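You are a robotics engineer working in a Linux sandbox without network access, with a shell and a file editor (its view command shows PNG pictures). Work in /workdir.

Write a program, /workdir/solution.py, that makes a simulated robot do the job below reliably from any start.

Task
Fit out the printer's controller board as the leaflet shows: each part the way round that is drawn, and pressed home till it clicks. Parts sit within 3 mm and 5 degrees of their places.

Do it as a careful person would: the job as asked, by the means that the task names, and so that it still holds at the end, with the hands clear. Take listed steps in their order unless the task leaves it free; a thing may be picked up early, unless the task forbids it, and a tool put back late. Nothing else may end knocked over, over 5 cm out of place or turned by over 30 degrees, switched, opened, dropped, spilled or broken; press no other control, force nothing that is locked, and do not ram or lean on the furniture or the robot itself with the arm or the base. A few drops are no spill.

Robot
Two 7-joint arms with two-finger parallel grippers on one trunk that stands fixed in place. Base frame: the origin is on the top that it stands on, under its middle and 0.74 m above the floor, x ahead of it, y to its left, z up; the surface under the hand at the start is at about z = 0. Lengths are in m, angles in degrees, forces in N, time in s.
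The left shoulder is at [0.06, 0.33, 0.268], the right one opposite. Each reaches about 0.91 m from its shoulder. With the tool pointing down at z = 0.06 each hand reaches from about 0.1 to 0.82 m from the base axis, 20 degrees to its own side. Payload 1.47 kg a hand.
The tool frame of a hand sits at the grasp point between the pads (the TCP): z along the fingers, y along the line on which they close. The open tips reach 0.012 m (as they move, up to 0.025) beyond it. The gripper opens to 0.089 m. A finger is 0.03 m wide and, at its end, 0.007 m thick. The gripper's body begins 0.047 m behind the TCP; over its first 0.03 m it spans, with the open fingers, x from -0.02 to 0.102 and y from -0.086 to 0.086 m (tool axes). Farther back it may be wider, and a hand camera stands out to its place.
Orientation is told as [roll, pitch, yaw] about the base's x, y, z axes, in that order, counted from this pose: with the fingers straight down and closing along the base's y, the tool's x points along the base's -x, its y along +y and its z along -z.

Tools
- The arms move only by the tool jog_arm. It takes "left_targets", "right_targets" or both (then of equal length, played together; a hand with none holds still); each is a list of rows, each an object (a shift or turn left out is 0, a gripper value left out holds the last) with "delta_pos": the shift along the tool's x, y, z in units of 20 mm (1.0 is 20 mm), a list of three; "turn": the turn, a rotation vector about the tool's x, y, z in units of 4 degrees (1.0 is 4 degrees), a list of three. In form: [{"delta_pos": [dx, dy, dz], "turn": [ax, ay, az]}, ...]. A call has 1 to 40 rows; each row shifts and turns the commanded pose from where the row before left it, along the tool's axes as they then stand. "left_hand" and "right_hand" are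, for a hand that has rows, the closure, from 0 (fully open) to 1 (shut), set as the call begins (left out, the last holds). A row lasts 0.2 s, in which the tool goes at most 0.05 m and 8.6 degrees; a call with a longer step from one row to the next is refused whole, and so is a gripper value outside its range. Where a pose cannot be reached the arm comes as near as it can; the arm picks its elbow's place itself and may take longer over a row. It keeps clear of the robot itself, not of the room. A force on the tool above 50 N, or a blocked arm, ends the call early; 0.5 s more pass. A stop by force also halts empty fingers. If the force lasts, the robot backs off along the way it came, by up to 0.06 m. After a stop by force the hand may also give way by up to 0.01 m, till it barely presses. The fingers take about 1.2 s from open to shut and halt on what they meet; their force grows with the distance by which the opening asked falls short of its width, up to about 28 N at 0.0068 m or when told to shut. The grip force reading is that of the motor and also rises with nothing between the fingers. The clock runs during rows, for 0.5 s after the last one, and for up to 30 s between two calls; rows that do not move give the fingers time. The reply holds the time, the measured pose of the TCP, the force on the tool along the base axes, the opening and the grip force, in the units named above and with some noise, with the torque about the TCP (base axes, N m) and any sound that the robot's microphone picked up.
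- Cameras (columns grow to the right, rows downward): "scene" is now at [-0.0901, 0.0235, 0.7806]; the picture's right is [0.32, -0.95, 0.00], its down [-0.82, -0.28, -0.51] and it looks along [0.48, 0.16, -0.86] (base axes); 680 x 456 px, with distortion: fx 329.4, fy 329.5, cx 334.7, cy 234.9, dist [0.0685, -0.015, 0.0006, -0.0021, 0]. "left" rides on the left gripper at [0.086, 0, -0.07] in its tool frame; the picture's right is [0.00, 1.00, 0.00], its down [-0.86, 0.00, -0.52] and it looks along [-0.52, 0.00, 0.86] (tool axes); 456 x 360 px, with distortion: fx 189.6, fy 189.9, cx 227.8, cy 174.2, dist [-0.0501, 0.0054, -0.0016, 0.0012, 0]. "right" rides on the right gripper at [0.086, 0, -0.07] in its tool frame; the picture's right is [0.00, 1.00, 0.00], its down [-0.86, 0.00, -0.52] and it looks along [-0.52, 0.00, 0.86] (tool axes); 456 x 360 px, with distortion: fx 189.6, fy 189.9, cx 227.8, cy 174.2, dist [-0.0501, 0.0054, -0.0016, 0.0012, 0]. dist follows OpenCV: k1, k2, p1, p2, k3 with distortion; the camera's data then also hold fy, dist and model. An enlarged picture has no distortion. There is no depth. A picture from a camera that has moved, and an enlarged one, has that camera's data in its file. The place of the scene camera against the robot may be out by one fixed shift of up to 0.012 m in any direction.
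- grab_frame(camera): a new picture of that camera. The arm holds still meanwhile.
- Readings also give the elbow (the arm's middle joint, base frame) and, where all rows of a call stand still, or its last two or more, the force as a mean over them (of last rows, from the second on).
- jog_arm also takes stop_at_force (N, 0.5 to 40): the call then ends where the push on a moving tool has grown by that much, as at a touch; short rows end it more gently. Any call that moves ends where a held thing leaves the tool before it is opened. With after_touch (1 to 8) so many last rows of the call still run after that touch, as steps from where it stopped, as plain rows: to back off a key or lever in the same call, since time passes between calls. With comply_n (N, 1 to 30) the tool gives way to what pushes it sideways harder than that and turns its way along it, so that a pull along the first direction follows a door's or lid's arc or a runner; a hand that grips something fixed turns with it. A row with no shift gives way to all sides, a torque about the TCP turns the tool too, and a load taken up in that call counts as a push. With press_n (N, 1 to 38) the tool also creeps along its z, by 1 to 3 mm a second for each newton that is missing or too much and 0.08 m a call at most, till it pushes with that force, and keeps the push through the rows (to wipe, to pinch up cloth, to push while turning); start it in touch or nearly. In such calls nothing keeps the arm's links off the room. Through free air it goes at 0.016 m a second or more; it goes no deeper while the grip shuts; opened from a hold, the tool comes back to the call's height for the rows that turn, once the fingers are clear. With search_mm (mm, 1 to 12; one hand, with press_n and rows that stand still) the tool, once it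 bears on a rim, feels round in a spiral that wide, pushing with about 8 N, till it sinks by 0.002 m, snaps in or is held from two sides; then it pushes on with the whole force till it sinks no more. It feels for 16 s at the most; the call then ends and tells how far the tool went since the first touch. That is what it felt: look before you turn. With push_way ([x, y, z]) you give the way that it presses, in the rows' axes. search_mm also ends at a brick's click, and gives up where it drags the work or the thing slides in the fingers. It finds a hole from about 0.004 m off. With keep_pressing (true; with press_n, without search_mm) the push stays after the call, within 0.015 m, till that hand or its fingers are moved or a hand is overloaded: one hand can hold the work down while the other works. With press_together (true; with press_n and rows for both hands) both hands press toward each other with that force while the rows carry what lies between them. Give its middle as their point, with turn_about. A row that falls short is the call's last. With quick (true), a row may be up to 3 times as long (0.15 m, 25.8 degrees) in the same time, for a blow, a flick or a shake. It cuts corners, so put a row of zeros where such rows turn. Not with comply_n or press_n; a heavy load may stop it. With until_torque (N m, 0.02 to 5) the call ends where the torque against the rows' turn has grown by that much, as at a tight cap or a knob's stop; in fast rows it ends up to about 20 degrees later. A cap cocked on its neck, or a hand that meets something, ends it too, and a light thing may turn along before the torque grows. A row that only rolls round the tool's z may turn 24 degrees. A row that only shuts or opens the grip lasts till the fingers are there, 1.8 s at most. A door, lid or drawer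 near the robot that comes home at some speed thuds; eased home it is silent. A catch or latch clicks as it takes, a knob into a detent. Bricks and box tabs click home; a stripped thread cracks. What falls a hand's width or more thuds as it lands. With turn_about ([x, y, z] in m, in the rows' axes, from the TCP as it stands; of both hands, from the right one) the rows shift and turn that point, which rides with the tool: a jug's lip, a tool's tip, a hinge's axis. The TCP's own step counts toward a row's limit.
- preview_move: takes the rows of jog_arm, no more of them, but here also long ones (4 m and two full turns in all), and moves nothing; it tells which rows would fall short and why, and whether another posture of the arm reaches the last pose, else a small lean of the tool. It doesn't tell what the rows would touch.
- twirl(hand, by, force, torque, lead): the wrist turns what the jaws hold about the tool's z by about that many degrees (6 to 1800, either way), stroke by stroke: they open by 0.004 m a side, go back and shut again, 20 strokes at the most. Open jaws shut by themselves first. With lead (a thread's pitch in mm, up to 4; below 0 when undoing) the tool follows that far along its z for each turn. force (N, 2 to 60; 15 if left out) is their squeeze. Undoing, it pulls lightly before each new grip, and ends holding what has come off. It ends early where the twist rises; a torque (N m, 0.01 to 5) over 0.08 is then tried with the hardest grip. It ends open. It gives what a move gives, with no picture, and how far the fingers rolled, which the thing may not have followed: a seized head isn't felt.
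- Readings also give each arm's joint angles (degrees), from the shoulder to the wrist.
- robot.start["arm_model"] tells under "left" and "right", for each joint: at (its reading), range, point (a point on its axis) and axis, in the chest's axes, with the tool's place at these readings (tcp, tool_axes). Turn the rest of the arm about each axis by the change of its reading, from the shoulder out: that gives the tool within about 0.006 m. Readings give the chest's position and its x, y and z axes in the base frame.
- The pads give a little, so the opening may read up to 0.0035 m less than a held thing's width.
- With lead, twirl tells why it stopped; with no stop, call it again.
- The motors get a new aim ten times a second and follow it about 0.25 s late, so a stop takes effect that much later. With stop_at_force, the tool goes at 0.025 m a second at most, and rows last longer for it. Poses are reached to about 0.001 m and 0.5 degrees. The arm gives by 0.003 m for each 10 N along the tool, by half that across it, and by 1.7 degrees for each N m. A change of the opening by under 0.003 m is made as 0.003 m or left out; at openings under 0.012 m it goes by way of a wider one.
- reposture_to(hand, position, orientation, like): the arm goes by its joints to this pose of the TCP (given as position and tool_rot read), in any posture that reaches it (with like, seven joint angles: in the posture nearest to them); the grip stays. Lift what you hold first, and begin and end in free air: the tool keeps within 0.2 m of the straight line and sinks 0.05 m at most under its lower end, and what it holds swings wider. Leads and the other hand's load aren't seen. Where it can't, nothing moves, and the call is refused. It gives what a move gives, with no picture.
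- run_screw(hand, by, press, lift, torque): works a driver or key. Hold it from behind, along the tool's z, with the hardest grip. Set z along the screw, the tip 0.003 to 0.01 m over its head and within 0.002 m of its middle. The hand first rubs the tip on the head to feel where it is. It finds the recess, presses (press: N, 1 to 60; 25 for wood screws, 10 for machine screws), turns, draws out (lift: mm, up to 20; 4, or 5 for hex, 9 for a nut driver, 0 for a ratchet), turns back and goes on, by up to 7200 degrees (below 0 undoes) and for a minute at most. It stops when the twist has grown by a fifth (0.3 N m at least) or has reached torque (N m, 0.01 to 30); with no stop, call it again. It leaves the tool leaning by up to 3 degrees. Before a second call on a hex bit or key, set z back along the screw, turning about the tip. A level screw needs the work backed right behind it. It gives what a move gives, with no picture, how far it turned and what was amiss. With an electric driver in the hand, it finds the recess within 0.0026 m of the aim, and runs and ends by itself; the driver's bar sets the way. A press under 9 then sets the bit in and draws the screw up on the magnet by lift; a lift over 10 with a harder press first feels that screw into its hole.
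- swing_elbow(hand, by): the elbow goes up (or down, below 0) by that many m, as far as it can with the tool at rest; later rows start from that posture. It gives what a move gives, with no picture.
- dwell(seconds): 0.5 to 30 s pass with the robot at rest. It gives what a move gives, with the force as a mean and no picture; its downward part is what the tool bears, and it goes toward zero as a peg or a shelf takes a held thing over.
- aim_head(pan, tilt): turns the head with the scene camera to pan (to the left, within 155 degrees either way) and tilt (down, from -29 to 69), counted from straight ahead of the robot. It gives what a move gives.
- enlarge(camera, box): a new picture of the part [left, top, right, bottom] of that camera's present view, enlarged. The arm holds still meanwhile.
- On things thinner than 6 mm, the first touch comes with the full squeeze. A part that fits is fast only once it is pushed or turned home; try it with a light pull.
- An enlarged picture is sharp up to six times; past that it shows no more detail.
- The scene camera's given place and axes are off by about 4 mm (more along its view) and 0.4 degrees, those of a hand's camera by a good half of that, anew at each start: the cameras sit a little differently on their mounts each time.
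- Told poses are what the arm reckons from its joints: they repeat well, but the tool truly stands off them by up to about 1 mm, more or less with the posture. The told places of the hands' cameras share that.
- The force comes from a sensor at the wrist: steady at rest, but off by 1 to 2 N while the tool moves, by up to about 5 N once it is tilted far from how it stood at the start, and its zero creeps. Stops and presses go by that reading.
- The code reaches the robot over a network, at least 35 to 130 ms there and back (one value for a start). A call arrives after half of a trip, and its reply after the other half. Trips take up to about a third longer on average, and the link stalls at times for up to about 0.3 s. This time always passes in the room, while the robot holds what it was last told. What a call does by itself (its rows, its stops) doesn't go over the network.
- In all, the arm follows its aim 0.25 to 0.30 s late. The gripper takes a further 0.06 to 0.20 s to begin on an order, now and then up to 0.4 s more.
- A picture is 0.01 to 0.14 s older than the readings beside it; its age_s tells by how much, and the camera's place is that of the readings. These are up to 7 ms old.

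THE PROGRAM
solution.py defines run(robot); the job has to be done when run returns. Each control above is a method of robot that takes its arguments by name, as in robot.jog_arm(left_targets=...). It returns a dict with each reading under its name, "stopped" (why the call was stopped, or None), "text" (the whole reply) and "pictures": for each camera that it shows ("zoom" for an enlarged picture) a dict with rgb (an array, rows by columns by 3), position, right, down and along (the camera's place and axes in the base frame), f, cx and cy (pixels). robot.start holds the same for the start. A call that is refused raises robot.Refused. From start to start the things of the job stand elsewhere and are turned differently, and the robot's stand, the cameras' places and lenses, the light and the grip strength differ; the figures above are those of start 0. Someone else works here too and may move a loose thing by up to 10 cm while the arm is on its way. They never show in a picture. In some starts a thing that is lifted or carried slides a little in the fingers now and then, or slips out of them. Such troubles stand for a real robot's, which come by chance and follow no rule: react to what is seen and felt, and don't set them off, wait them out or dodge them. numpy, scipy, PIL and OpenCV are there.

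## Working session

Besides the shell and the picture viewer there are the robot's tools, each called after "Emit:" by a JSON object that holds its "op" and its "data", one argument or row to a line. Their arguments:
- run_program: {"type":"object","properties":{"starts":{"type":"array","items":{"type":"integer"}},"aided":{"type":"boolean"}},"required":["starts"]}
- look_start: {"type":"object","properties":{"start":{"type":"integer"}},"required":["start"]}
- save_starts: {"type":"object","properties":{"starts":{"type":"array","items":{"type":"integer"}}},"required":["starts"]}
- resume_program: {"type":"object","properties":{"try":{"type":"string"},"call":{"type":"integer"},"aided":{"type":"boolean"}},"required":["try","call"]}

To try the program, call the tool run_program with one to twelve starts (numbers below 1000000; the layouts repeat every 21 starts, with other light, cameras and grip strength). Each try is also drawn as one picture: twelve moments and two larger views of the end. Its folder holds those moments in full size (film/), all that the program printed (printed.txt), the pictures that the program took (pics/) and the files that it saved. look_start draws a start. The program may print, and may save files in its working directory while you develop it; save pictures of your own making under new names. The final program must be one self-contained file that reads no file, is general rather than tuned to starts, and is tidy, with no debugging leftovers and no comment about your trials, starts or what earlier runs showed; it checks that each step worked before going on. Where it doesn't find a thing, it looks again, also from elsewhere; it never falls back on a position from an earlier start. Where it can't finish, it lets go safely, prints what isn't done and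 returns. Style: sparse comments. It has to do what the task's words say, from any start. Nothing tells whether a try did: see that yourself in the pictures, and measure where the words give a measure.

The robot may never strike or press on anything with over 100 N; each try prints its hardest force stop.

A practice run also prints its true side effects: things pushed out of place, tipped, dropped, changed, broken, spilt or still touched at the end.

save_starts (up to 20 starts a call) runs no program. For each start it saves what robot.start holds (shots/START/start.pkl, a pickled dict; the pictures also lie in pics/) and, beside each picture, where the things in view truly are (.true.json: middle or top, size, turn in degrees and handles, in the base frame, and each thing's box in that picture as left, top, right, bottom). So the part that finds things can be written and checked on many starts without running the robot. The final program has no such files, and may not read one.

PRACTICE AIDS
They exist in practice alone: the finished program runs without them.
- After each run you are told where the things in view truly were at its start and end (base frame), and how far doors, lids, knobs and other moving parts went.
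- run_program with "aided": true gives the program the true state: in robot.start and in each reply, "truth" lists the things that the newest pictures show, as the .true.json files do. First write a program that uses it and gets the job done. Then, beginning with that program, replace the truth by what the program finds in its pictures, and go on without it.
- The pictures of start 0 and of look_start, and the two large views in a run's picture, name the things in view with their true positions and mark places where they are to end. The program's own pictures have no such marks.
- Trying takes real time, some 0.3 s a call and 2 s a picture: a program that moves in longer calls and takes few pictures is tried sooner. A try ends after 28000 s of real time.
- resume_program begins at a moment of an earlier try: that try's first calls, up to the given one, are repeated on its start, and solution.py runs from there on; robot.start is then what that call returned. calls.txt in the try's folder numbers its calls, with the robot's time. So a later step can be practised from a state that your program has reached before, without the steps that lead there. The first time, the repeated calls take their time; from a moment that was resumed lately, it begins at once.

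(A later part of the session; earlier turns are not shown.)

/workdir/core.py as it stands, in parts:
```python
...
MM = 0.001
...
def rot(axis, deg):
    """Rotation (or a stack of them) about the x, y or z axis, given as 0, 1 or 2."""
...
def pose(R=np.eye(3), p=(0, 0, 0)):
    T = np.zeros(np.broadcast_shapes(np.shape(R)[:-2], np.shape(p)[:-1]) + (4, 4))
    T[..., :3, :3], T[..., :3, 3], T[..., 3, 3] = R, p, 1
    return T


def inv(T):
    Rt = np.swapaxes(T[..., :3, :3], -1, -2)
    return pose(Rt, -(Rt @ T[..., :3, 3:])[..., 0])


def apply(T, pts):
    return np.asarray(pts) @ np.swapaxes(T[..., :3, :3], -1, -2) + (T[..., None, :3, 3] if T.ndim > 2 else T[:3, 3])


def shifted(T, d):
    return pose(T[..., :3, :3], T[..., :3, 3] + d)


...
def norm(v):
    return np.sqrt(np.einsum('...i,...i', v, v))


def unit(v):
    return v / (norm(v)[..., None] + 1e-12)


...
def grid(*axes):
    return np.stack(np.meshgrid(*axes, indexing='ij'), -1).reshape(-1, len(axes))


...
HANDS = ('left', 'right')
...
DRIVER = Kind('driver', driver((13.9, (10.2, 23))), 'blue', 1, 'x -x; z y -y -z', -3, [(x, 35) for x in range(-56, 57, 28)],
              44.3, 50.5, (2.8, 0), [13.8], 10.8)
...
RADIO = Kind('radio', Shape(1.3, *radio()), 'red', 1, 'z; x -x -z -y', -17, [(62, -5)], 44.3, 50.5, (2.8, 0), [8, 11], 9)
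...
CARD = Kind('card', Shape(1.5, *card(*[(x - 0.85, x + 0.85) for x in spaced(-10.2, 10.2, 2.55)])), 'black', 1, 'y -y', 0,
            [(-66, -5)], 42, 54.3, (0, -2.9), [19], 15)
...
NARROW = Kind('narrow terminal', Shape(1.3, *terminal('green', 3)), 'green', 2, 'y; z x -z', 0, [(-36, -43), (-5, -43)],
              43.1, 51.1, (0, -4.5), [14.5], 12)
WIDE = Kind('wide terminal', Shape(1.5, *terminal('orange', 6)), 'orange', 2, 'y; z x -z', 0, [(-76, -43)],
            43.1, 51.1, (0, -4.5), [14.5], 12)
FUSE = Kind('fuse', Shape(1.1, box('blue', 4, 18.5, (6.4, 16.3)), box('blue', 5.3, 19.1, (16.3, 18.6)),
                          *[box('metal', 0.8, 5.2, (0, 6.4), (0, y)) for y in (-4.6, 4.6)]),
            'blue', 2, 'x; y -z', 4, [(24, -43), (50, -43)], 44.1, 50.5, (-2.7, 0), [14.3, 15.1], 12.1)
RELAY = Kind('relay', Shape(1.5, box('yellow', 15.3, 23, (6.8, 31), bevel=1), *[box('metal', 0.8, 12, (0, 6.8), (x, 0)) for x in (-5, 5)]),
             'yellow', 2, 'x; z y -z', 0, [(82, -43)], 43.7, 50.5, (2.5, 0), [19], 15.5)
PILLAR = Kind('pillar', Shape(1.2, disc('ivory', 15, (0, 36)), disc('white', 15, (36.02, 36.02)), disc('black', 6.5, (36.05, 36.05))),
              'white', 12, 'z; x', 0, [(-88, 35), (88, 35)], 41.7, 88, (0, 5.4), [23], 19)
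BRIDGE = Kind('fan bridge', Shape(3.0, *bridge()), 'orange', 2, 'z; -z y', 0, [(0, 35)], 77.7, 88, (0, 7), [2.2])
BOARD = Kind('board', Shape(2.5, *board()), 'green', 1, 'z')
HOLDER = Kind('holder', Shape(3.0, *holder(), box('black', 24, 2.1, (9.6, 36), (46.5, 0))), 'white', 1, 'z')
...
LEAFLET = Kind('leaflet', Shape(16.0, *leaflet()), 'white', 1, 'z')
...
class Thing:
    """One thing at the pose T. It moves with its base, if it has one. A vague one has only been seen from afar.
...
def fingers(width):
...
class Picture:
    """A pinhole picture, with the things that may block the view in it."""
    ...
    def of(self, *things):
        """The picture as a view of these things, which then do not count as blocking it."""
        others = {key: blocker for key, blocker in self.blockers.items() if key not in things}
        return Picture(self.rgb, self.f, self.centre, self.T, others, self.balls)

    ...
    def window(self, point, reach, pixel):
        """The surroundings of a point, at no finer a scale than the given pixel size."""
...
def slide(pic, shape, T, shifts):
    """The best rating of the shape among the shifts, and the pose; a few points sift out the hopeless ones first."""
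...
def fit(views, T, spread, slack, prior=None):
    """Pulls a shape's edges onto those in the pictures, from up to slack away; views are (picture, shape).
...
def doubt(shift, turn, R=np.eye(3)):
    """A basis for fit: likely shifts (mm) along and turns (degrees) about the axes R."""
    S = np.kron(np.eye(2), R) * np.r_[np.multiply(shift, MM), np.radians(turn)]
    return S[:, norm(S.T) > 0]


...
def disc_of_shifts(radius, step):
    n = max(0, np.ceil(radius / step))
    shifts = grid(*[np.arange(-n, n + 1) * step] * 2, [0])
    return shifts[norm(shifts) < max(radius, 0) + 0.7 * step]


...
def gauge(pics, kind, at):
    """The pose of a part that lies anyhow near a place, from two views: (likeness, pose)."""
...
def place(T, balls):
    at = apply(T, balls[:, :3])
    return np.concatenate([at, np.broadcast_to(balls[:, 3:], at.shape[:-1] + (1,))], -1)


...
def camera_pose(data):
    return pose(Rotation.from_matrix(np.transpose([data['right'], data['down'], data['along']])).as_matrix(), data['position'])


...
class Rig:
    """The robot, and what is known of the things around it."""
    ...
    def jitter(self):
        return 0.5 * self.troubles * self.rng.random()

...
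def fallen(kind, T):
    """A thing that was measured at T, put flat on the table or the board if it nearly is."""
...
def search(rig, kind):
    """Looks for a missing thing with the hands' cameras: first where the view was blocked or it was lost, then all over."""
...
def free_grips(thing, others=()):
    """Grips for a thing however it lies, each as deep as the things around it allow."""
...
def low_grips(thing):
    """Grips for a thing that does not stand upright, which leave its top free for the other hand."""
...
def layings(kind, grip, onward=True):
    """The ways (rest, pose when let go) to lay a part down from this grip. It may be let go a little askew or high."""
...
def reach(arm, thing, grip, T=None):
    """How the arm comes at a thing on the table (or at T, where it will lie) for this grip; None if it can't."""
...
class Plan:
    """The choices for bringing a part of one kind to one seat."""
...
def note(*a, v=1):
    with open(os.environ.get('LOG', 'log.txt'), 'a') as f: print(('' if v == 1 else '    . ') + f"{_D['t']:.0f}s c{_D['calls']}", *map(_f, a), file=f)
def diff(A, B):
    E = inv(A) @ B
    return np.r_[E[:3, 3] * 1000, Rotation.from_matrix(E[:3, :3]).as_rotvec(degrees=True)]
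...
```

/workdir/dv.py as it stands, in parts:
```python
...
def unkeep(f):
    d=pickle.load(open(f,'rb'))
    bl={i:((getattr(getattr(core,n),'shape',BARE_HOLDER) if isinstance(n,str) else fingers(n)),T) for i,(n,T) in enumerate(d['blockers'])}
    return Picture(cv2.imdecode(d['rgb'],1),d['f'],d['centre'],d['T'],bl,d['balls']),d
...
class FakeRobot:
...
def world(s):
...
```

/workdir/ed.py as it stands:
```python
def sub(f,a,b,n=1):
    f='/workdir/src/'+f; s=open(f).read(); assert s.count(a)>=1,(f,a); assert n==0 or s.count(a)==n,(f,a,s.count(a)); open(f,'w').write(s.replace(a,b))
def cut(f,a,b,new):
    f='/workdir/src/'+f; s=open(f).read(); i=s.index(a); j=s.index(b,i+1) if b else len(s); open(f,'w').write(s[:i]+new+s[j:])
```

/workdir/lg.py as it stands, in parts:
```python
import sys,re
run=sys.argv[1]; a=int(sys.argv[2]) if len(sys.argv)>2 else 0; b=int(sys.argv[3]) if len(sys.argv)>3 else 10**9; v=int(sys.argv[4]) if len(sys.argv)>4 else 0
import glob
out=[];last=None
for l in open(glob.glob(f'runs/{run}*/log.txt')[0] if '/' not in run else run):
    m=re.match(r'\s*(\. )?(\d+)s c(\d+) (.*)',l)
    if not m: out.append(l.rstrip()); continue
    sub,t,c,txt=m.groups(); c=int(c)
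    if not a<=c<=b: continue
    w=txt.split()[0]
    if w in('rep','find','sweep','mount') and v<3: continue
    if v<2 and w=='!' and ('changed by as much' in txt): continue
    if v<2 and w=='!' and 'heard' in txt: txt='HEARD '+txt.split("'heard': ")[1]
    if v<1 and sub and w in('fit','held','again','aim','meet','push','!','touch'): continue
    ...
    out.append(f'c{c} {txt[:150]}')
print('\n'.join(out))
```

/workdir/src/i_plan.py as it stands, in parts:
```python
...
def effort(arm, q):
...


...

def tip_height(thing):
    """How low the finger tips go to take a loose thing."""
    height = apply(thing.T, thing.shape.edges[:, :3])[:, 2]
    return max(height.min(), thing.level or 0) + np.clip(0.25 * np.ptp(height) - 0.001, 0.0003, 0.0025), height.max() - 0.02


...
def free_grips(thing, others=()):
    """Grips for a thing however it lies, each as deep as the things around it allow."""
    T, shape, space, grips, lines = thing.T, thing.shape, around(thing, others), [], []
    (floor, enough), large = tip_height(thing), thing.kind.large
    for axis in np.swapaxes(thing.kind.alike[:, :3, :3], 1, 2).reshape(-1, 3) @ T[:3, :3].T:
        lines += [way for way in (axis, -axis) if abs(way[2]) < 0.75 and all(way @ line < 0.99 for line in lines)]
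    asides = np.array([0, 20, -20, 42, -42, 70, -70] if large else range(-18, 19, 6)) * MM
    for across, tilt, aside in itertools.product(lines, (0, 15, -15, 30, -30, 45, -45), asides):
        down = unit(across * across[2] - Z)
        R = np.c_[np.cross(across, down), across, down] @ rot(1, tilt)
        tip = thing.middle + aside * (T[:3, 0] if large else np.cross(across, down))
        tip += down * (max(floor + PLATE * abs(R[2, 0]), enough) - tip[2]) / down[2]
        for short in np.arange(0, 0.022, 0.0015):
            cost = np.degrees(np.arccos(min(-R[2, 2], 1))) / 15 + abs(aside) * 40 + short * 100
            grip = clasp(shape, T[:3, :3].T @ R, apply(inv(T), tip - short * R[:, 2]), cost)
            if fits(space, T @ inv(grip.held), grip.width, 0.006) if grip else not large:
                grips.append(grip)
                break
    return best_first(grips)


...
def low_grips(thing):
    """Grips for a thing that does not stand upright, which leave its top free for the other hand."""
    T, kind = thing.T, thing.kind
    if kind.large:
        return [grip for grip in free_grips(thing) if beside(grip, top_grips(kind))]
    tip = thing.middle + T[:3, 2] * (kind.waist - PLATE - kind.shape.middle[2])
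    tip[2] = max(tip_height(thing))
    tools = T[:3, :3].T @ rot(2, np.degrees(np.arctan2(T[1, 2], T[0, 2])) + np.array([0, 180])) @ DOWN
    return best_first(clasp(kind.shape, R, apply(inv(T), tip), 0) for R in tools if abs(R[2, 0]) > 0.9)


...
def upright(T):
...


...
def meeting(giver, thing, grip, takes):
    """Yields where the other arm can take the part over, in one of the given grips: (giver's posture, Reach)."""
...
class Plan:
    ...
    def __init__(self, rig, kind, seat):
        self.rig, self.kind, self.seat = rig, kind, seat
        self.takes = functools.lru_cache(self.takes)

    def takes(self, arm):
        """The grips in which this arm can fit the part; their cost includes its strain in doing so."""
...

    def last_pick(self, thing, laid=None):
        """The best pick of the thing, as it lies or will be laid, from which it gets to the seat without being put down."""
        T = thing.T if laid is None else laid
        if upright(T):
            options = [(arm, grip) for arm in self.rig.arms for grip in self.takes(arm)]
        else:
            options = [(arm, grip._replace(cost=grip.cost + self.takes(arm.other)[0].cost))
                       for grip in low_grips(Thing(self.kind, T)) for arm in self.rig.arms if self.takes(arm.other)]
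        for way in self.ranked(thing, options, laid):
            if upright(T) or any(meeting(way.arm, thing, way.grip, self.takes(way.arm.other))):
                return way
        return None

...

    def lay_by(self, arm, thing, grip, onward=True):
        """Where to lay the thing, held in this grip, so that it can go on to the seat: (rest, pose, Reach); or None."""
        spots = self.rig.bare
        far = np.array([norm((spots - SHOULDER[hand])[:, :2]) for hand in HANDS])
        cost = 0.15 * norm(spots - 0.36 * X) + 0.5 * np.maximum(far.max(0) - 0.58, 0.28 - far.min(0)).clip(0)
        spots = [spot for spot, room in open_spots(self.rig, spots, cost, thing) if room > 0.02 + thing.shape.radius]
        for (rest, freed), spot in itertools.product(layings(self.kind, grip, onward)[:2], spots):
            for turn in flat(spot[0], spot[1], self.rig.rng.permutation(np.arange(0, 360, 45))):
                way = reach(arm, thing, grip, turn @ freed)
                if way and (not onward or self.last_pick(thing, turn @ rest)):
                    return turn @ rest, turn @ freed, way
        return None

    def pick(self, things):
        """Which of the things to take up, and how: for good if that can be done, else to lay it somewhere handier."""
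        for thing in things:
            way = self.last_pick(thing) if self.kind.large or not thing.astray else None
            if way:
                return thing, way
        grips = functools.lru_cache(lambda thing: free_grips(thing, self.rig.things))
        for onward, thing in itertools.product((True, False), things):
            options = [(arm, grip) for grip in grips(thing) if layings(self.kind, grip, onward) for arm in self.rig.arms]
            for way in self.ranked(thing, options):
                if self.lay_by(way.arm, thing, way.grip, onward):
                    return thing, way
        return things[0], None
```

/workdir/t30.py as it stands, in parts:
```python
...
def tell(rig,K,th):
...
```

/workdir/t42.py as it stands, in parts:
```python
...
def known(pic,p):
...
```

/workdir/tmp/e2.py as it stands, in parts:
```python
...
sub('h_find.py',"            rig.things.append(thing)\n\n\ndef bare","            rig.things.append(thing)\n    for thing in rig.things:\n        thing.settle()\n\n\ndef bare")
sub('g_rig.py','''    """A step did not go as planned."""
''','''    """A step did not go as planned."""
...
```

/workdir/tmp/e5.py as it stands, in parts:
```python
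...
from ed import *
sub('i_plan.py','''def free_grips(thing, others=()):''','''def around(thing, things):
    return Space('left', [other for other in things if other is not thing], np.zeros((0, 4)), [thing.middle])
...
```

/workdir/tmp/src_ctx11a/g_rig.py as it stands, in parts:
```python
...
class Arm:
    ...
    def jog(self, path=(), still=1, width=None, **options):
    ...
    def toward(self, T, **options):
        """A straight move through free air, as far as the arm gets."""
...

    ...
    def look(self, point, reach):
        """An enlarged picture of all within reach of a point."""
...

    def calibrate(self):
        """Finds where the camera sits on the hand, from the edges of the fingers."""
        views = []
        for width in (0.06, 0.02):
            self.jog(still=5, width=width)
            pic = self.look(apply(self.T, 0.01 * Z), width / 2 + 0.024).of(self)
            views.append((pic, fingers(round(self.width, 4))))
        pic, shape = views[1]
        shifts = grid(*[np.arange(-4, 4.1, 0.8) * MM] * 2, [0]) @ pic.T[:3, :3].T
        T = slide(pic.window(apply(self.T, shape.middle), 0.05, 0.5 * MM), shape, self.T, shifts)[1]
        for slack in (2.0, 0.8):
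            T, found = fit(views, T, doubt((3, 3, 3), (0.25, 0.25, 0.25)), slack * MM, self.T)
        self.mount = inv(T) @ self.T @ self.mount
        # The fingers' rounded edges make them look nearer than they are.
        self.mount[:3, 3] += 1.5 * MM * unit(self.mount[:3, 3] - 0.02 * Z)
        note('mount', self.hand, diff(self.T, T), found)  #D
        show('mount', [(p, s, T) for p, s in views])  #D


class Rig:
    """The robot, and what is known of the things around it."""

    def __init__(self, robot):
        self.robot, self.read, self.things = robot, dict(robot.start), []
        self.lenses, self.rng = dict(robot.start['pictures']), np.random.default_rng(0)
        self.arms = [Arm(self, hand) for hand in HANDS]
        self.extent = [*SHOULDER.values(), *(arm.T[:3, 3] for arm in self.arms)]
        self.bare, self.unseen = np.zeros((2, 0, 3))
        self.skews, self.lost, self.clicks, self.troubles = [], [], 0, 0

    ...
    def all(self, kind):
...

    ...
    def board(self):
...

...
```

View /workdir/tmp/a.jpg

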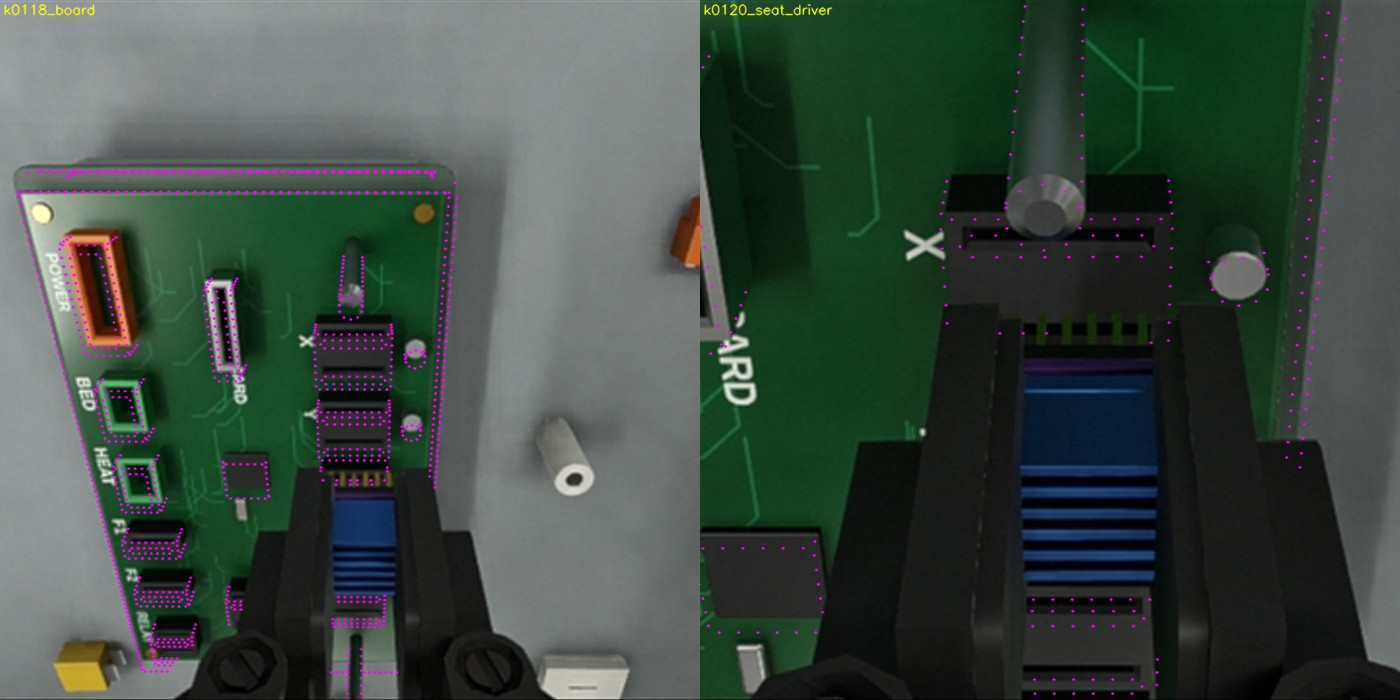

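```bash
cd /workdir && grep -H " mount " runs/02[2-7]_start*/log.txt | awk '{print $NF, $1, $4}' | sed 's/runs.//;s/.log.txt.*s / /' | sort | head -14 | tr '\n' ';'; grep -h " mount " runs/02[2-7]_start*/log.txt | wc -l; python - <<'E'
import cv2,numpy as np
ims=[cv2.imread(f'/workdir/runs/027_start19/v00{i}_mount.jpg') for i in (1,2,3,4)]
cv2.imwrite('/workdir/tmp/a.jpg',np.vstack([np.hstack(ims[:2]),np.hstack(ims[2:])]))
print(ims[0].shape)
E
```

```text
0.50 023_start1 right;0.51 024_start1 right;0.65 027_start19 left;0.87 023_start9 right;0.87 024_start9 right;0.87 025_start4 right;0.87 025_start9 right;0.87 027_start13 right;0.87 027_start9 right;0.88 023_start17 left;0.88 024_start17 left;0.88 024_start2 right;0.88 025_start1 right;0.88 025_start12 right;116
(330, 330, 3)
```

View /workdir/tmp/a.jpg

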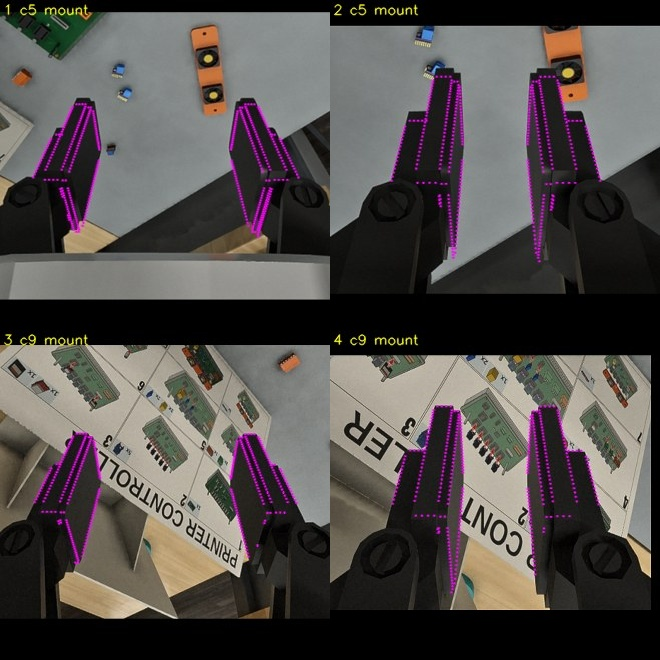

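```bash
cd /workdir && ls runs/027_start19/pics | head -12; head -12 runs/027_start19/calls.txt | cut -c1-260; cat runs/027_start19/pics/003_zoom.json 2>/dev/null | cut -c1-600; cat devhead.py | head -70
```

```text
000_left.json
000_left.png
000_right.json
000_right.png
000_scene.json
000_scene.png
003_zoom.json
003_zoom.png
006_zoom.json
006_zoom.png
008_zoom.json
008_zoom.png
1 1.6 s jog_arm
2 3.8 s jog_arm
3 4.0 s enlarge
4 6.5 s jog_arm
5 6.7 s enlarge
6 9.2 s jog_arm
7 9.3 s enlarge
8 12.0 s jog_arm
9 12.2 s enlarge
10 14.7 s reposture_to
11 16.7 s reposture_to
12 17.9 s aim_head
{"position": [0.2794, 0.5084, 0.4709], "right": [0.0004, 1.0, 0.0002], "down": [0.856, -0.0004, 0.5169], "along": [0.5169, -0.0, -0.856], "f": 360.9, "cx": 226.3, "cy": 72.6, "age_s": 0.028}


# ---- dev only
import pickle, time, os
_D = dict(t=0, n=0, calls=0, t0=time.time(), truth=[], k=0, v=1)
def _f(a):
    if isinstance(a, (float, np.floating)): return f'{a:.2f}'
    if isinstance(a, np.ndarray) and a.dtype.kind == 'f': return '[' + ' '.join(f'{x:.1f}' for x in a.ravel()) + ']'
    return str(a)
def note(*a, v=1):
    with open(os.environ.get('LOG', 'log.txt'), 'a') as f: print(('' if v == 1 else '    . ') + f"{_D['t']:.0f}s c{_D['calls']}", *map(_f, a), file=f)
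def diff(A, B):
    E = inv(A) @ B
    return np.r_[E[:3, 3] * 1000, Rotation.from_matrix(E[:3, :3]).as_rotvec(degrees=True)]
def trace(rig, tool, args, reply):
    _D['calls'] += 1; _D['t'] = reply.get('t', _D['t']); _D['rig'] = rig
    if reply.get('truth') and reply.get('pictures'): _D['truth'] = reply['truth']
    odd = [k for k in reply if k not in _D.setdefault('keys', set(rig.robot.start) | {'stopped', 'text', 'left_mean force', 'right_mean force', 'stops so far'}) and 'stopped' not in k and 'since' not in k and 'allow' not in k and 'times' not in k]
    if reply.get('stopped') or odd: note('!', tool, str(reply.get('stopped'))[:110], {k: reply[k] for k in odd}, v=2)
def sketch(pic, items, centre=None, half=None, size=330, text=None):
    if centre is None: centre = apply(items[0][1], items[0][0].middle)
    if half is None: half = items[0][0].radius * 1.25
    c = pic.project(centre); k = size / (2 * half / pic.pixel(centre))
    M = np.array([[k, 0, size / 2 - k * c[0]], [0, k, size / 2 - k * c[1]]])
    im = cv2.warpAffine(np.ascontiguousarray(pic.rgb[..., ::-1]), M, (size, size), flags=cv2.INTER_CUBIC)
    for sh, T in items:
        pts, uv, n, l = pic.outline(sh, T); ok = pic.shows(pts)
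        for p in uv[ok] * k + M[:, 2]: cv2.circle(im, tuple(np.round(p * 16).astype(int)), 9, (255, 0, 255), -1, cv2.LINE_AA, 4)
    if text: cv2.putText(im, text, (3, 14), 0, 0.45, (0, 255, 255), 1, cv2.LINE_AA)
    return im
def show(tag, views, centre=None, half=None):
    for pic, shape, T in views:
        _D['n'] += 1
        cv2.imwrite(f"v{_D['n']:03d}_{tag.replace(' ', '_')}.jpg", sketch(pic, [(shape, T)], centre, half, text=f"{_D['n']} c{_D['calls']} {tag}"), [1, 88])
def bare(pic):
    names = {id(v.shape): k for k, v in globals().items() if isinstance(v, Kind)}; names[id(BARE_HOLDER)] = 'BARE_HOLDER'
    return dict(rgb=cv2.imencode('.png', pic.rgb)[1], f=pic.f, centre=pic.centre, T=pic.T, balls=pic.balls,
                blockers=[(names.get(id(s)) or round(float(s.bounds[3, 0, 1] - 0.00084 * 0) * 2, 4), T) for s, T in pic.blockers.values()])
def keep(tag, pic, **more):
    pickle.dump(dict(bare(pic), **more), open(f"k{_D['calls']:04d}_{tag.replace(' ', '_')}.pkl", 'wb'))
_run = run
def run(robot):
    import traceback
    try: _run(robot)
    except Exception: note('CRASH', traceback.format_exc())
    note('END real', int(time.time() - _D['t0']))
```

```bash
cd /workdir && cat > t51.py <<'E'
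from dv import *
import sys
from PIL import Image
st=pickle.load(open('shots/0/start.pkl','rb'))
def load(run,hand):
    fs=sorted(glob.glob(f'{run}/pics/*_zoom.json'))[:4][2*hand:2*hand+2]
    c0=json.load(open(f'{run}/pics/000_{HANDS[hand]}.json'))
    out=[]
    for f in fs:
        d=json.load(open(f)); rgb=np.array(Image.open(f[:-4]+'png').convert('RGB'))
        C=camera_pose(d); T=C@inv(MOUNT)
        out.append((Picture(rgb,d['f'],(d['cx'],d['cy']),MOUNT,{},np.zeros((0,4)))))
    return out
rig=Rig(FakeRobot(0)); MOUNT=rig.arms[0].mount
def old(views):
    pic,shape=views[1]; T0=np.eye(4)
    shifts = grid(*[np.arange(-4, 4.1, 0.8) * MM] * 2, [0]) @ pic.T[:3, :3].T
    T = slide(pic.window(shape.middle, 0.05, 0.5 * MM), shape, T0, shifts)[1]
    for slack in (2.0, 0.8):
        T, found = fit(views, T, doubt((3, 3, 3), (0.25, 0.25, 0.25)), slack * MM, T0)
    return T,found
def new(views):
    pic,shape=views[1]; T0=np.eye(4); finds=[]
    shifts = grid(*[np.arange(-5, 5.1, 0.7) * MM] * 2, [0]) @ pic.T[:3, :3].T
    view=pic.window(shape.middle, 0.05, 0.5 * MM)
    for nearer in np.arange(-6,7,3)*MM:
        T = slide(view, shape, shifted(T0,nearer*unit(shape.middle-pic.eye)), shifts)[1]
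        for slack in (1.5, 0.7):
            T, found = fit(views, T, doubt((3, 3, 3), (0.25, 0.25, 0.25)), slack * MM, T0)
        finds.append((found,T))
    return max(finds,key=lambda f:f[0])[::-1]+([round(float(f[0]),2) for f in finds],)
if __name__=='__main__':
  for run in sys.argv[1:]:
    for h in (0,1):
        ps=load(run,h); views=[(p,fingers(w)) for p,w in zip(ps,(0.0603,0.0203))]
        t0=time.time(); a=old(views); t1=time.time(); b=new(views)
        print(run[5:],h,'old',(a[0][:3,3]*1000).round(1),round(a[1],2),'new',(b[0][:3,3]*1000).round(1),b[2],'%.1f %.1f'%(t1-t0,time.time()-t1),flush=True)
E
OMP_NUM_THREADS=1 python t51.py runs/027_start19 runs/023_start1 runs/024_start1 runs/025_start1 runs/027_start9 runs/027_start2; grep -h " mount " runs/02[345]_start1/log.txt
```

```text
027_start19 0 old [-2.   1.5  0.4] 0.53 new [-2.   1.6  6.9] [0.29, 0.44, 0.53, 0.54, 0.75] 0.2 0.6
027_start19 1 old [ 0.4  1.  -2.3] 0.78 new [ 0.4  1.  -2.3] [0.64, 0.78, 0.78, 0.4, 0.4] 0.2 0.6
023_start1 0 old [-0.4  2.5 -4.8] 0.76 new [-0.4  2.5 -4.8] [0.77, 0.76, 0.76, 0.32, 0.43] 0.2 0.8
023_start1 1 old [ 2.3  2.3 -2.3] 0.78 new [ 2.3  2.3 -2.3] [0.78, 0.78, 0.77, 0.31, 0.32] 0.2 0.8
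024_start1 0 old [-0.4  2.5 -4.8] 0.76 new [-0.4  2.5 -4.8] [0.76, 0.76, 0.76, 0.32, 0.43] 0.2 0.8
024_start1 1 old [ 2.3  2.3 -2.3] 0.78 new [ 2.3  2.3 -2.3] [0.79, 0.78, 0.77, 0.31, 0.32] 0.2 0.8
025_start1 0 old [-0.4  2.5 -4.8] 0.76 new [-0.4  2.5 -4.8] [0.77, 0.76, 0.77, 0.32, 0.42] 0.2 0.7
025_start1 1 old [ 2.3  2.3 -2.3] 0.77 new [ 2.3  2.3 -2.3] [0.77, 0.76, 0.76, 0.3, 0.32] 0.2 0.7
027_start9 0 old [ 0.5 -0.2 -0.8] 0.79 new [ 0.5 -0.2 -0.8] [0.55, 0.79, 0.79, 0.78, 0.32] 0.2 0.7
027_start9 1 old [ 0.8  1.6 -1.9] 0.76 new [ 0.8  1.6 -1.9] [0.75, 0.75, 0.76, 0.7, 0.29] 0.2 0.7
027_start2 0 old [-0.5 -0.5 -1.3] 0.72 new [-0.5 -0.5 -1.3] [0.54, 0.72, 0.72, 0.7, 0.32] 0.2 0.8
027_start2 1 old [ 0.9 -0.1 -0.7] 0.31 new [ 4.3  0.9 -4.9] [0.73, 0.73, 0.25, 0.31, 0.28] 0.2 0.7
6s c5 mount left [-0.7 2.7 -5.5 0.0 -0.0 0.0] 0.91
11s c9 mount right [0.5 0.9 0.0 0.0 0.0 0.0] 0.50
6s c5 mount left [-0.7 2.7 -5.5 0.0 -0.0 0.0] 0.91
11s c9 mount right [0.5 0.9 0.0 0.0 0.0 0.0] 0.51
6s c5 mount left [-0.7 2.7 -5.5 0.0 -0.0 0.0] 0.91
11s c9 mount right [2.0 1.1 -2.2 0.0 0.0 0.0] 0.88
```

```bash
cd /workdir && python - <<'E'
from ed import *
cut('g_rig.py','    def calibrate(self):','\n\nclass Rig:','''    def calibrate(self):
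        """Finds where the camera sits on the hand, from the edges of the fingers; if need be, against other backgrounds."""
        finds = []
        for turn in (0, 45, -90):
            if turn:
                self.toward(self.T @ pose(rot(2, turn)))
            views = []
            for width in (0.06, 0.02):
                self.jog(still=5, width=width)
                pic = self.look(apply(self.T, 0.01 * Z), width / 2 + 0.024).of(self)
                views.append((pic, fingers(round(self.width, 4))))
            pic, shape = views[1]
            mid, shifts = apply(self.T, shape.middle), disc_of_shifts(0.007, 0.0007) @ pic.T[:3, :3].T
            for farther in np.arange(-9, 10, 3) * MM:
                T = slide(pic.window(mid, 0.05, 0.5 * MM), shape, shifted(self.T, farther * unit(mid - pic.eye)), shifts)[1]
                for slack in (1.5, 0.7):
                    T, found = fit(views, T, doubt((3, 3, 3), (0.25, 0.25, 0.25)), slack * MM, self.T)
                finds.append((found, inv(T) @ self.T @ self.mount))
            found, mount = max(finds, key=lambda find: find[0])
            note('mount', self.hand, diff(self.mount, mount), np.array([f[0] * 10 for f in finds]), found)  #D
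            if found > 0.8:
                break
        # The fingers' rounded edges make them look nearer than they are.
        self.mount = shifted(mount, 1.5 * MM * unit(mount[:3, 3] - 0.02 * Z))
''')
E
cat ed.py; python build.py; grep -n -A3 "mount, 1.5" src/g_rig.py; cat > t52.py <<'E'
from t30 import *
rig=world(16)
for a in rig.arms: a.aim=a.T
rig.extent=rig.area
fs=sorted(glob.glob('runs/027_start16/k*examine_fan*'))
ps=[unkeep(f) for f in fs]; d=ps[0][1]
rig.board.T=unkeep(sorted(glob.glob('runs/027_start16/k*_board.pkl'))[-1])[1]['T0']
mark,T=gauge([p for p,_ in ps],BRIDGE,apply(d['T0'],BRIDGE.shape.middle)*(1,1,0)+d['level']*Z)
rig.things.remove(rig.all(BRIDGE)[0]); th=fallen(BRIDGE,T); rig.things.append(th); print(mark,th.T.round(3))
pickle.dump(th.T,open('tmp/br16.pkl','wb'))
fg=free_grips(th,rig.things); plan=Plan(rig,BRIDGE,BRIDGE.seats[0])
print(len(fg),len(low_grips(th)),[(round(g.width*1000),round(g.cost,1),len(layings(BRIDGE,g)),len(layings(BRIDGE,g,False)),[bool(reach(a,th,g)) for a in rig.arms]) for g in fg][:30])
print(tell(rig,BRIDGE,th))
E
OMP_NUM_THREADS=1 python t52.py 16
```

```text
def sub(f,a,b,n=1):
    f='/workdir/src/'+f; s=open(f).read(); assert s.count(a)>=1,(f,a); assert n==0 or s.count(a)==n,(f,a,s.count(a)); open(f,'w').write(s.replace(a,b))
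def cut(f,a,b,new):
    f='/workdir/src/'+f; s=open(f).read(); i=s.index(a); j=s.index(b,i+1) if b else len(s); open(f,'w').write(s[:i]+new+s[j:])
259:        self.mount = shifted(mount, 1.5 * MM * unit(mount[:3, 3] - 0.02 * Z))
260-
261-
262-class Rig:
[ 0.325 -0.115  0.   ]
0.45719516827750156 [[ 0.181  0.956  0.231  0.278]
 [ 0.908 -0.253  0.333  0.155]
 [ 0.377  0.15  -0.914  0.047]
 [ 0.     0.     0.     1.   ]]
11 26 [(46, np.float64(3.4), 2, 2, [True, True]), (46, np.float64(3.4), 2, 2, [True, True]), (46, np.float64(3.9), 2, 2, [True, True]), (46, np.float64(3.9), 2, 2, [True, True]), (46, np.float64(4.3), 2, 2, [True, True]), (46, np.float64(4.3), 2, 2, [True, True]), (46, np.float64(4.9), 0, 0, [True, False]), (46, np.float64(4.9), 0, 0, [True, False]), (46, np.float64(5.8), 0, 0, [True, False]), (46, np.float64(6.3), 0, 0, [True, False]), (46, np.float64(6.7), 0, 0, [True, False])]
direct w46.0 c5.5 d23.5 1s
```

```bash
cd /workdir && cat >> t52.py <<'E'
for K in (RADIO,RELAY,FUSE):
    t=rig.all(K)[0]; t.base=rig.board; t.own=K.seats[0]
pic,d=ps[1]
print(len(free_grips(th,rig.things)),tell(rig,BRIDGE,th))
rig.things=[t for t in rig.things if t.kind in (LEAFLET,BOARD,HOLDER,BRIDGE,CARD) or t.base]
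names={id(v.shape):v for v in KINDS.values()}
old=unkeep(sorted(glob.glob('runs/027_start16/k*_board.pkl'))[-1])[0]
for s,T in old.blockers.values():
    K=names.get(id(s))
    if K in (DRIVER,NARROW,WIDE,PILLAR,FUSE) and T[2,3]<0.03: rig.things.append(Thing(K,T)); print(K.name,T[:3,3].round(3))
    if K is LEAFLET: print(diff(rig.all(LEAFLET)[0].T,T)); rig.all(LEAFLET)[0].T=T
print(len(free_grips(th,rig.things)),tell(rig,BRIDGE,th))
E
OMP_NUM_THREADS=1 python t52.py 16 | tail -16;  python lg.py runs/027_start16/log.txt 403 410 3 | uniq | cut -c1-150
```

```text
[ 0.325 -0.115  0.   ]
0.45719516827750156 [[ 0.181  0.956  0.231  0.278]
 [ 0.908 -0.253  0.333  0.155]
 [ 0.377  0.15  -0.914  0.047]
 [ 0.     0.     0.     1.   ]]
11 26 [(46, np.float64(3.4), 2, 2, [True, True]), (46, np.float64(3.4), 2, 2, [True, True]), (46, np.float64(3.9), 2, 2, [True, True]), (46, np.float64(3.9), 2, 2, [True, True]), (46, np.float64(4.3), 2, 2, [True, True]), (46, np.float64(4.3), 2, 2, [True, True]), (46, np.float64(4.9), 0, 0, [True, False]), (46, np.float64(4.9), 0, 0, [True, False]), (46, np.float64(5.8), 0, 0, [True, False]), (46, np.float64(6.3), 0, 0, [True, False]), (46, np.float64(6.7), 0, 0, [True, False])]
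direct w46.0 c5.5 d23.5 1s
1 DRAG [ -6. -12.   0.   0.   0. -15.] 2s
c403 again board [1.49] 0.91 [-0.9 1.1 -0.3 0 0 -0.3]
c403 suspects fan bridge (0.31, [271, 161, 26]) (0.06, [408, 0, 8]) (0.04, [272, 361, -6]) (0.02, [469, 87, -59])
c404 rep l [29.7 -25.2 6.5 144.9 3.2 60.2 4.0] off 0.60 [328.5 129.5 205.2]
c407 rep l [43.8 -29.2 3.7 148.0 2.1 61.2 -44.0] off 0.37 [272.5 95.6 205.2]
c409 examine fan bridge 0.46 [280.3 157.9 38.5] up [0.4 0.1 -0.9] level None buried 0.00 []
c409 TROUBLE there is no way to take up a fan bridge
c409 GIVEUP there is no way to take up a fan bridge
c410 rep l [20.0 -12.0 0 40.0 0 150.0 -43.8] off 3.50 [217.3 272.8 660.3]
c410 END real 2617Traceback (most recent call last):
  File "/workdir/t52.py", line 24, in <module>
    if K is LEAFLET: print(diff(rig.all(LEAFLET)[0].T,T)); rig.all(LEAFLET)[0].T=T
                                ~~~~~~~~~~~~~~~~^^^
IndexError: list index out of range
```

```bash
cd /workdir && python - <<'E'
from ed import *
sub('i_plan.py','''def tip_height(thing):
    """How low the finger tips go to take a loose thing."""
    height = apply(thing.T, thing.shape.edges[:, :3])[:, 2]
    return max(height.min(), thing.level or 0) + np.clip(0.25 * np.ptp(height) - 0.001, 0.0003, 0.0025), height.max() - 0.02
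''','''def tip_height(thing, at):
    """How low the finger tips may go, and how low they need go, to take a loose thing at that place."""
    pts = apply(thing.T, thing.shape.edges[:, :3])
    height = pts[norm((pts - at)[:, :2]) < 0.04, 2]
    return max(height.min(), thing.level or 0) + np.clip(0.25 * np.ptp(height) - 0.001, 0.0003, 0.0025), height.max() - 0.02
''')
sub('i_plan.py','''    (floor, enough), large = tip_height(thing), thing.kind.large
''','''    large = thing.kind.large
''')
sub('i_plan.py','''        tip += down * (max(floor''','''        floor, enough = tip_height(thing, tip)
        tip += down * (max(floor''')
sub('i_plan.py','max(tip_height(thing))','max(tip_height(thing, tip))')
E
python build.py; sed -i '/^rig.things=\[t for/,$d' t52.py;  OMP_NUM_THREADS=1 python t52.py 16 | tail -3 | cut -c1-200; python lg.py runs/027_start5/log.txt 452 589 1 | grep -vE "held|refused|out of reach|again|fit |lower|push|aim" | cut -c1-170 | uniq | head -40
```

```text
Still running in the background as job /tmp/bash_jobs.1000/5d3ada0e3075 (pid 12677).
```

```bash
cd /workdir && ps aux --sort=-%cpu | head -4 | cut -c1-160; cat /tmp/bash_jobs.1000/5d3ada0e3075/stdout /tmp/bash_jobs.1000/5d3ada0e3075/stderr; cat t52.py | tail -5
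```

```text
USER       PID %CPU %MEM    VSZ   RSS TTY      STAT START   TIME COMMAND
root     11106  0.5  0.0      0     0 ?        I    19:56   1:04 [kdamond.0]
print(tell(rig,BRIDGE,th))
for K in (RADIO,RELAY,FUSE):
    t=rig.all(K)[0]; t.base=rig.board; t.own=K.seats[0]
pic,d=ps[1]
print(len(free_grips(th,rig.things)),tell(rig,BRIDGE,th))
```

```bash
cd /workdir && kill -- -$(cat /tmp/bash_jobs.1000/5d3ada0e3075/pid); sed -i '1a import faulthandler; faulthandler.dump_traceback_later(40,exit=True)' t52.py; OMP_NUM_THREADS=1 timeout 100 python -u t52.py 16 2>&1 | tail -22 | cut -c1-300
```

```text
[ 0.325 -0.115  0.   ]
0.45719516827750156 [[ 0.181  0.956  0.231  0.278]
 [ 0.908 -0.253  0.333  0.155]
 [ 0.377  0.15  -0.914  0.047]
 [ 0.     0.     0.     1.   ]]
60 65 [(46, np.float64(1.1), 2, 2, [True, True]), (46, np.float64(1.1), 2, 2, [True, True]), (46, np.float64(1.1), 2, 2, [True, True]), (46, np.float64(1.1), 2, 2, [True, True]), (46, np.float64(1.7), 2, 2, [True, True]), (46, np.float64(1.7), 2, 2, [True, True]), (46, np.float64(1.9), 2, 2, [True, 
Timeout (0:00:40)!
Thread 0x00007fc4c16ec780 (most recent call first):
  File "/workdir/core.py", line 35 in inv
  File "/workdir/core.py", line 1801 in meeting
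  File "/workdir/core.py", line 1831 in last_pick
  File "/workdir/core.py", line 1849 in lay_by
  File "/workdir/core.py", line 1863 in pick
  File "/workdir/t30.py", line 12 in tell
  File "/workdir/t52.py", line 14 in <module>
```

```bash
cd /workdir && python - <<'E'
from ed import *
cut('i_plan.py','    def last_pick(self','    def lay_by(','''    def recall(self, key, work):
        """The result of some work, which is done only once for each key."""
        key = tuple(part.round(3).tobytes() if isinstance(part, np.ndarray) else part for part in key)
        if key not in self.known:
            self.known[key] = work()
        return self.known[key]

    def last_pick(self, thing, laid=None):
        """The best pick of the thing, as it lies or will be laid, from which it gets to the seat without being put down."""
        T, arms = thing.T if laid is None else laid, self.rig.arms
        if upright(T):
            return next(self.ranked(thing, [(arm, grip) for arm in arms for grip in self.takes(arm)], laid), None)

        def passes(way):
            return self.recall((way.arm, way.grip.held), lambda: any(meeting(way.arm, thing, way.grip, self.takes(way.arm.other))))

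        grips = self.recall((T[2],), lambda: low_grips(Thing(self.kind, T)))
        options = [(arm, grip._replace(cost=grip.cost + self.takes(arm.other)[0].cost))
                   for grip in grips for arm in arms if self.takes(arm.other)]
        return next(filter(passes, self.ranked(thing, options, laid)), None)

    def ranked(self, thing, options, T=None):
        """Yields the ways to come at the thing for these arms and grips, the better ones first."""
        ways = filter(None, (reach(arm, thing, grip, T) for arm, grip in sorted(options, key=lambda option: option[1].cost)))
        while some := list(itertools.islice(ways, 8)):
            yield from sorted(some, key=lambda way: way.grip.cost + 0.6 * effort(way.arm, way.q) + self.rig.jitter())

''')
sub('i_plan.py','''        self.takes = functools.lru_cache(self.takes)
''','''        self.takes, self.known = functools.lru_cache(self.takes), {}
''')
sub('i_plan.py','''            for way in self.ranked(thing, options):
''','''            for way in itertools.islice(self.ranked(thing, options), 8):
''')
E
python build.py; sed -i 's/later(40/later(200/' t52.py;  OMP_NUM_THREADS=1 timeout 300 python -u t52.py 16 2>&1 | tail -12 | cut -c1-200
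```

```text
[ 0.325 -0.115  0.   ]
0.45719516827750156 [[ 0.181  0.956  0.231  0.278]
 [ 0.908 -0.253  0.333  0.155]
 [ 0.377  0.15  -0.914  0.047]
 [ 0.     0.     0.     1.   ]]
60 65 [(46, np.float64(1.1), 2, 2, [True, True]), (46, np.float64(1.1), 2, 2, [True, True]), (46, np.float64(1.1), 2, 2, [True, True]), (46, np.float64(1.1), 2, 2, [True, True]), (46, np.float64(1.7),
direct w46.0 c5.5 d23.5 9s
49 direct w46.0 c4.9 d30.0 7s
```

```bash
cd /workdir && grep -h " examine " runs/027_start*/log.txt | python -c "
import sys,re,collections
R=collections.defaultdict(list)
for l in sys.stdin:
    m=re.search(r'examine (\D+?) ([\d.]+) \[(\S+) (\S+) (\S+)\].*buried (\S+) (.*)',l)
    k=m[1]; true=k.split()[-1] in m[7]
    R[k,'T' if true else '?','hi' if float(m[5])>43 else 'lo'].append(m[2])
for k in sorted(R): print(k,' '.join(sorted(R[k])))
"; grep -h -B3 " shut card\| shut left card\| shut right card" runs/027_start{3,5,11}/log.txt | grep "fit card" | cut -c1-60
```

```text
('card', '?', 'hi') 0.02 0.03 0.04 0.04 0.05 0.06 0.10 0.11 0.11 0.14 0.14
('card', '?', 'lo') 0 0 0 0 0 0 0 0 0 0 0 0 0.00 0.01 0.02 0.02 0.04 0.05 0.07 0.09 0.10 0.11 0.17 0.19 0.32 0.45
('card', 'T', 'hi') 0.11 0.33 0.35 0.39
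('card', 'T', 'lo') 0.33
('driver', '?', 'lo') 0.10
('driver', 'T', 'hi') 0.22 0.29 0.31 0.35
('driver', 'T', 'lo') 0.23 0.34
('fan bridge', '?', 'hi') 0.41 0.44 0.47
('fan bridge', '?', 'lo') 0.06 0.36 0.38 0.42 0.42 0.44 0.44 0.45 0.46 0.47 0.47
('fuse', '?', 'lo') 0.10
('fuse', 'T', 'hi') 0.25 0.30 0.31 0.33 0.35 0.41 0.42 0.46
('fuse', 'T', 'lo') 0.31 0.31 0.35 0.36 0.36 0.40 0.41 0.46
('narrow terminal', 'T', 'hi') 0.37
('pillar', '?', 'lo') 0.05
('pillar', 'T', 'hi') 0.37
('radio', 'T', 'hi') 0.27 0.31 0.32
('radio', 'T', 'lo') 0.30 0.36 0.43
('relay', '?', 'lo') 0.40
('relay', 'T', 'hi') 0.40 0.45
('wide terminal', 'T', 'hi') 0.36
    . 61s c30 fit card 0.99 [0.3 -0.3 0.1 -1.3 -1.0 -0.5]
    . 126s c58 fit card 0.90 [-0.1 -0.3 -0.2 0.3 -0.7 -0.1]
    . 163s c77 fit card 0.78 [-0.1 -0.1 -0.1 -0.1 0.1 -0.2]
    . 337s c165 fit card 0.71 [-0.3 0.1 -0.0 -0.2 -0.3 0.7]
    . 427s c205 fit card 0.90 [-0.3 -0.2 0.6 0.1 0.3 0.0]
    . 460s c223 fit card 0.81 [-0.0 0.1 0.0 0.0 0.0 -0.0]
    . 422s c215 fit card 0.99 [0.9 0.9 -0.1 -0.3 -0.4 -0.5]
    . 505s c258 fit card 0.29 [-0.2 0.3 0.1 0.1 -0.4 -1.8]
    . 564s c283 fit card 0.99 [-0.1 0.1 -0.1 -0.3 -0.5 0.1]
    . 604s c305 fit card 0.91 [0.1 -0.1 -0.1 -0.0 0.1 0.1]
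    . 620s c317 fit card 0.92 [0.3 -0.3 0.2 -1.1 0.0 -0.0]
    . 622s c319 fit card 1.00 [0.1 -0.2 0.3 -0.1 0.1 0.1]
```

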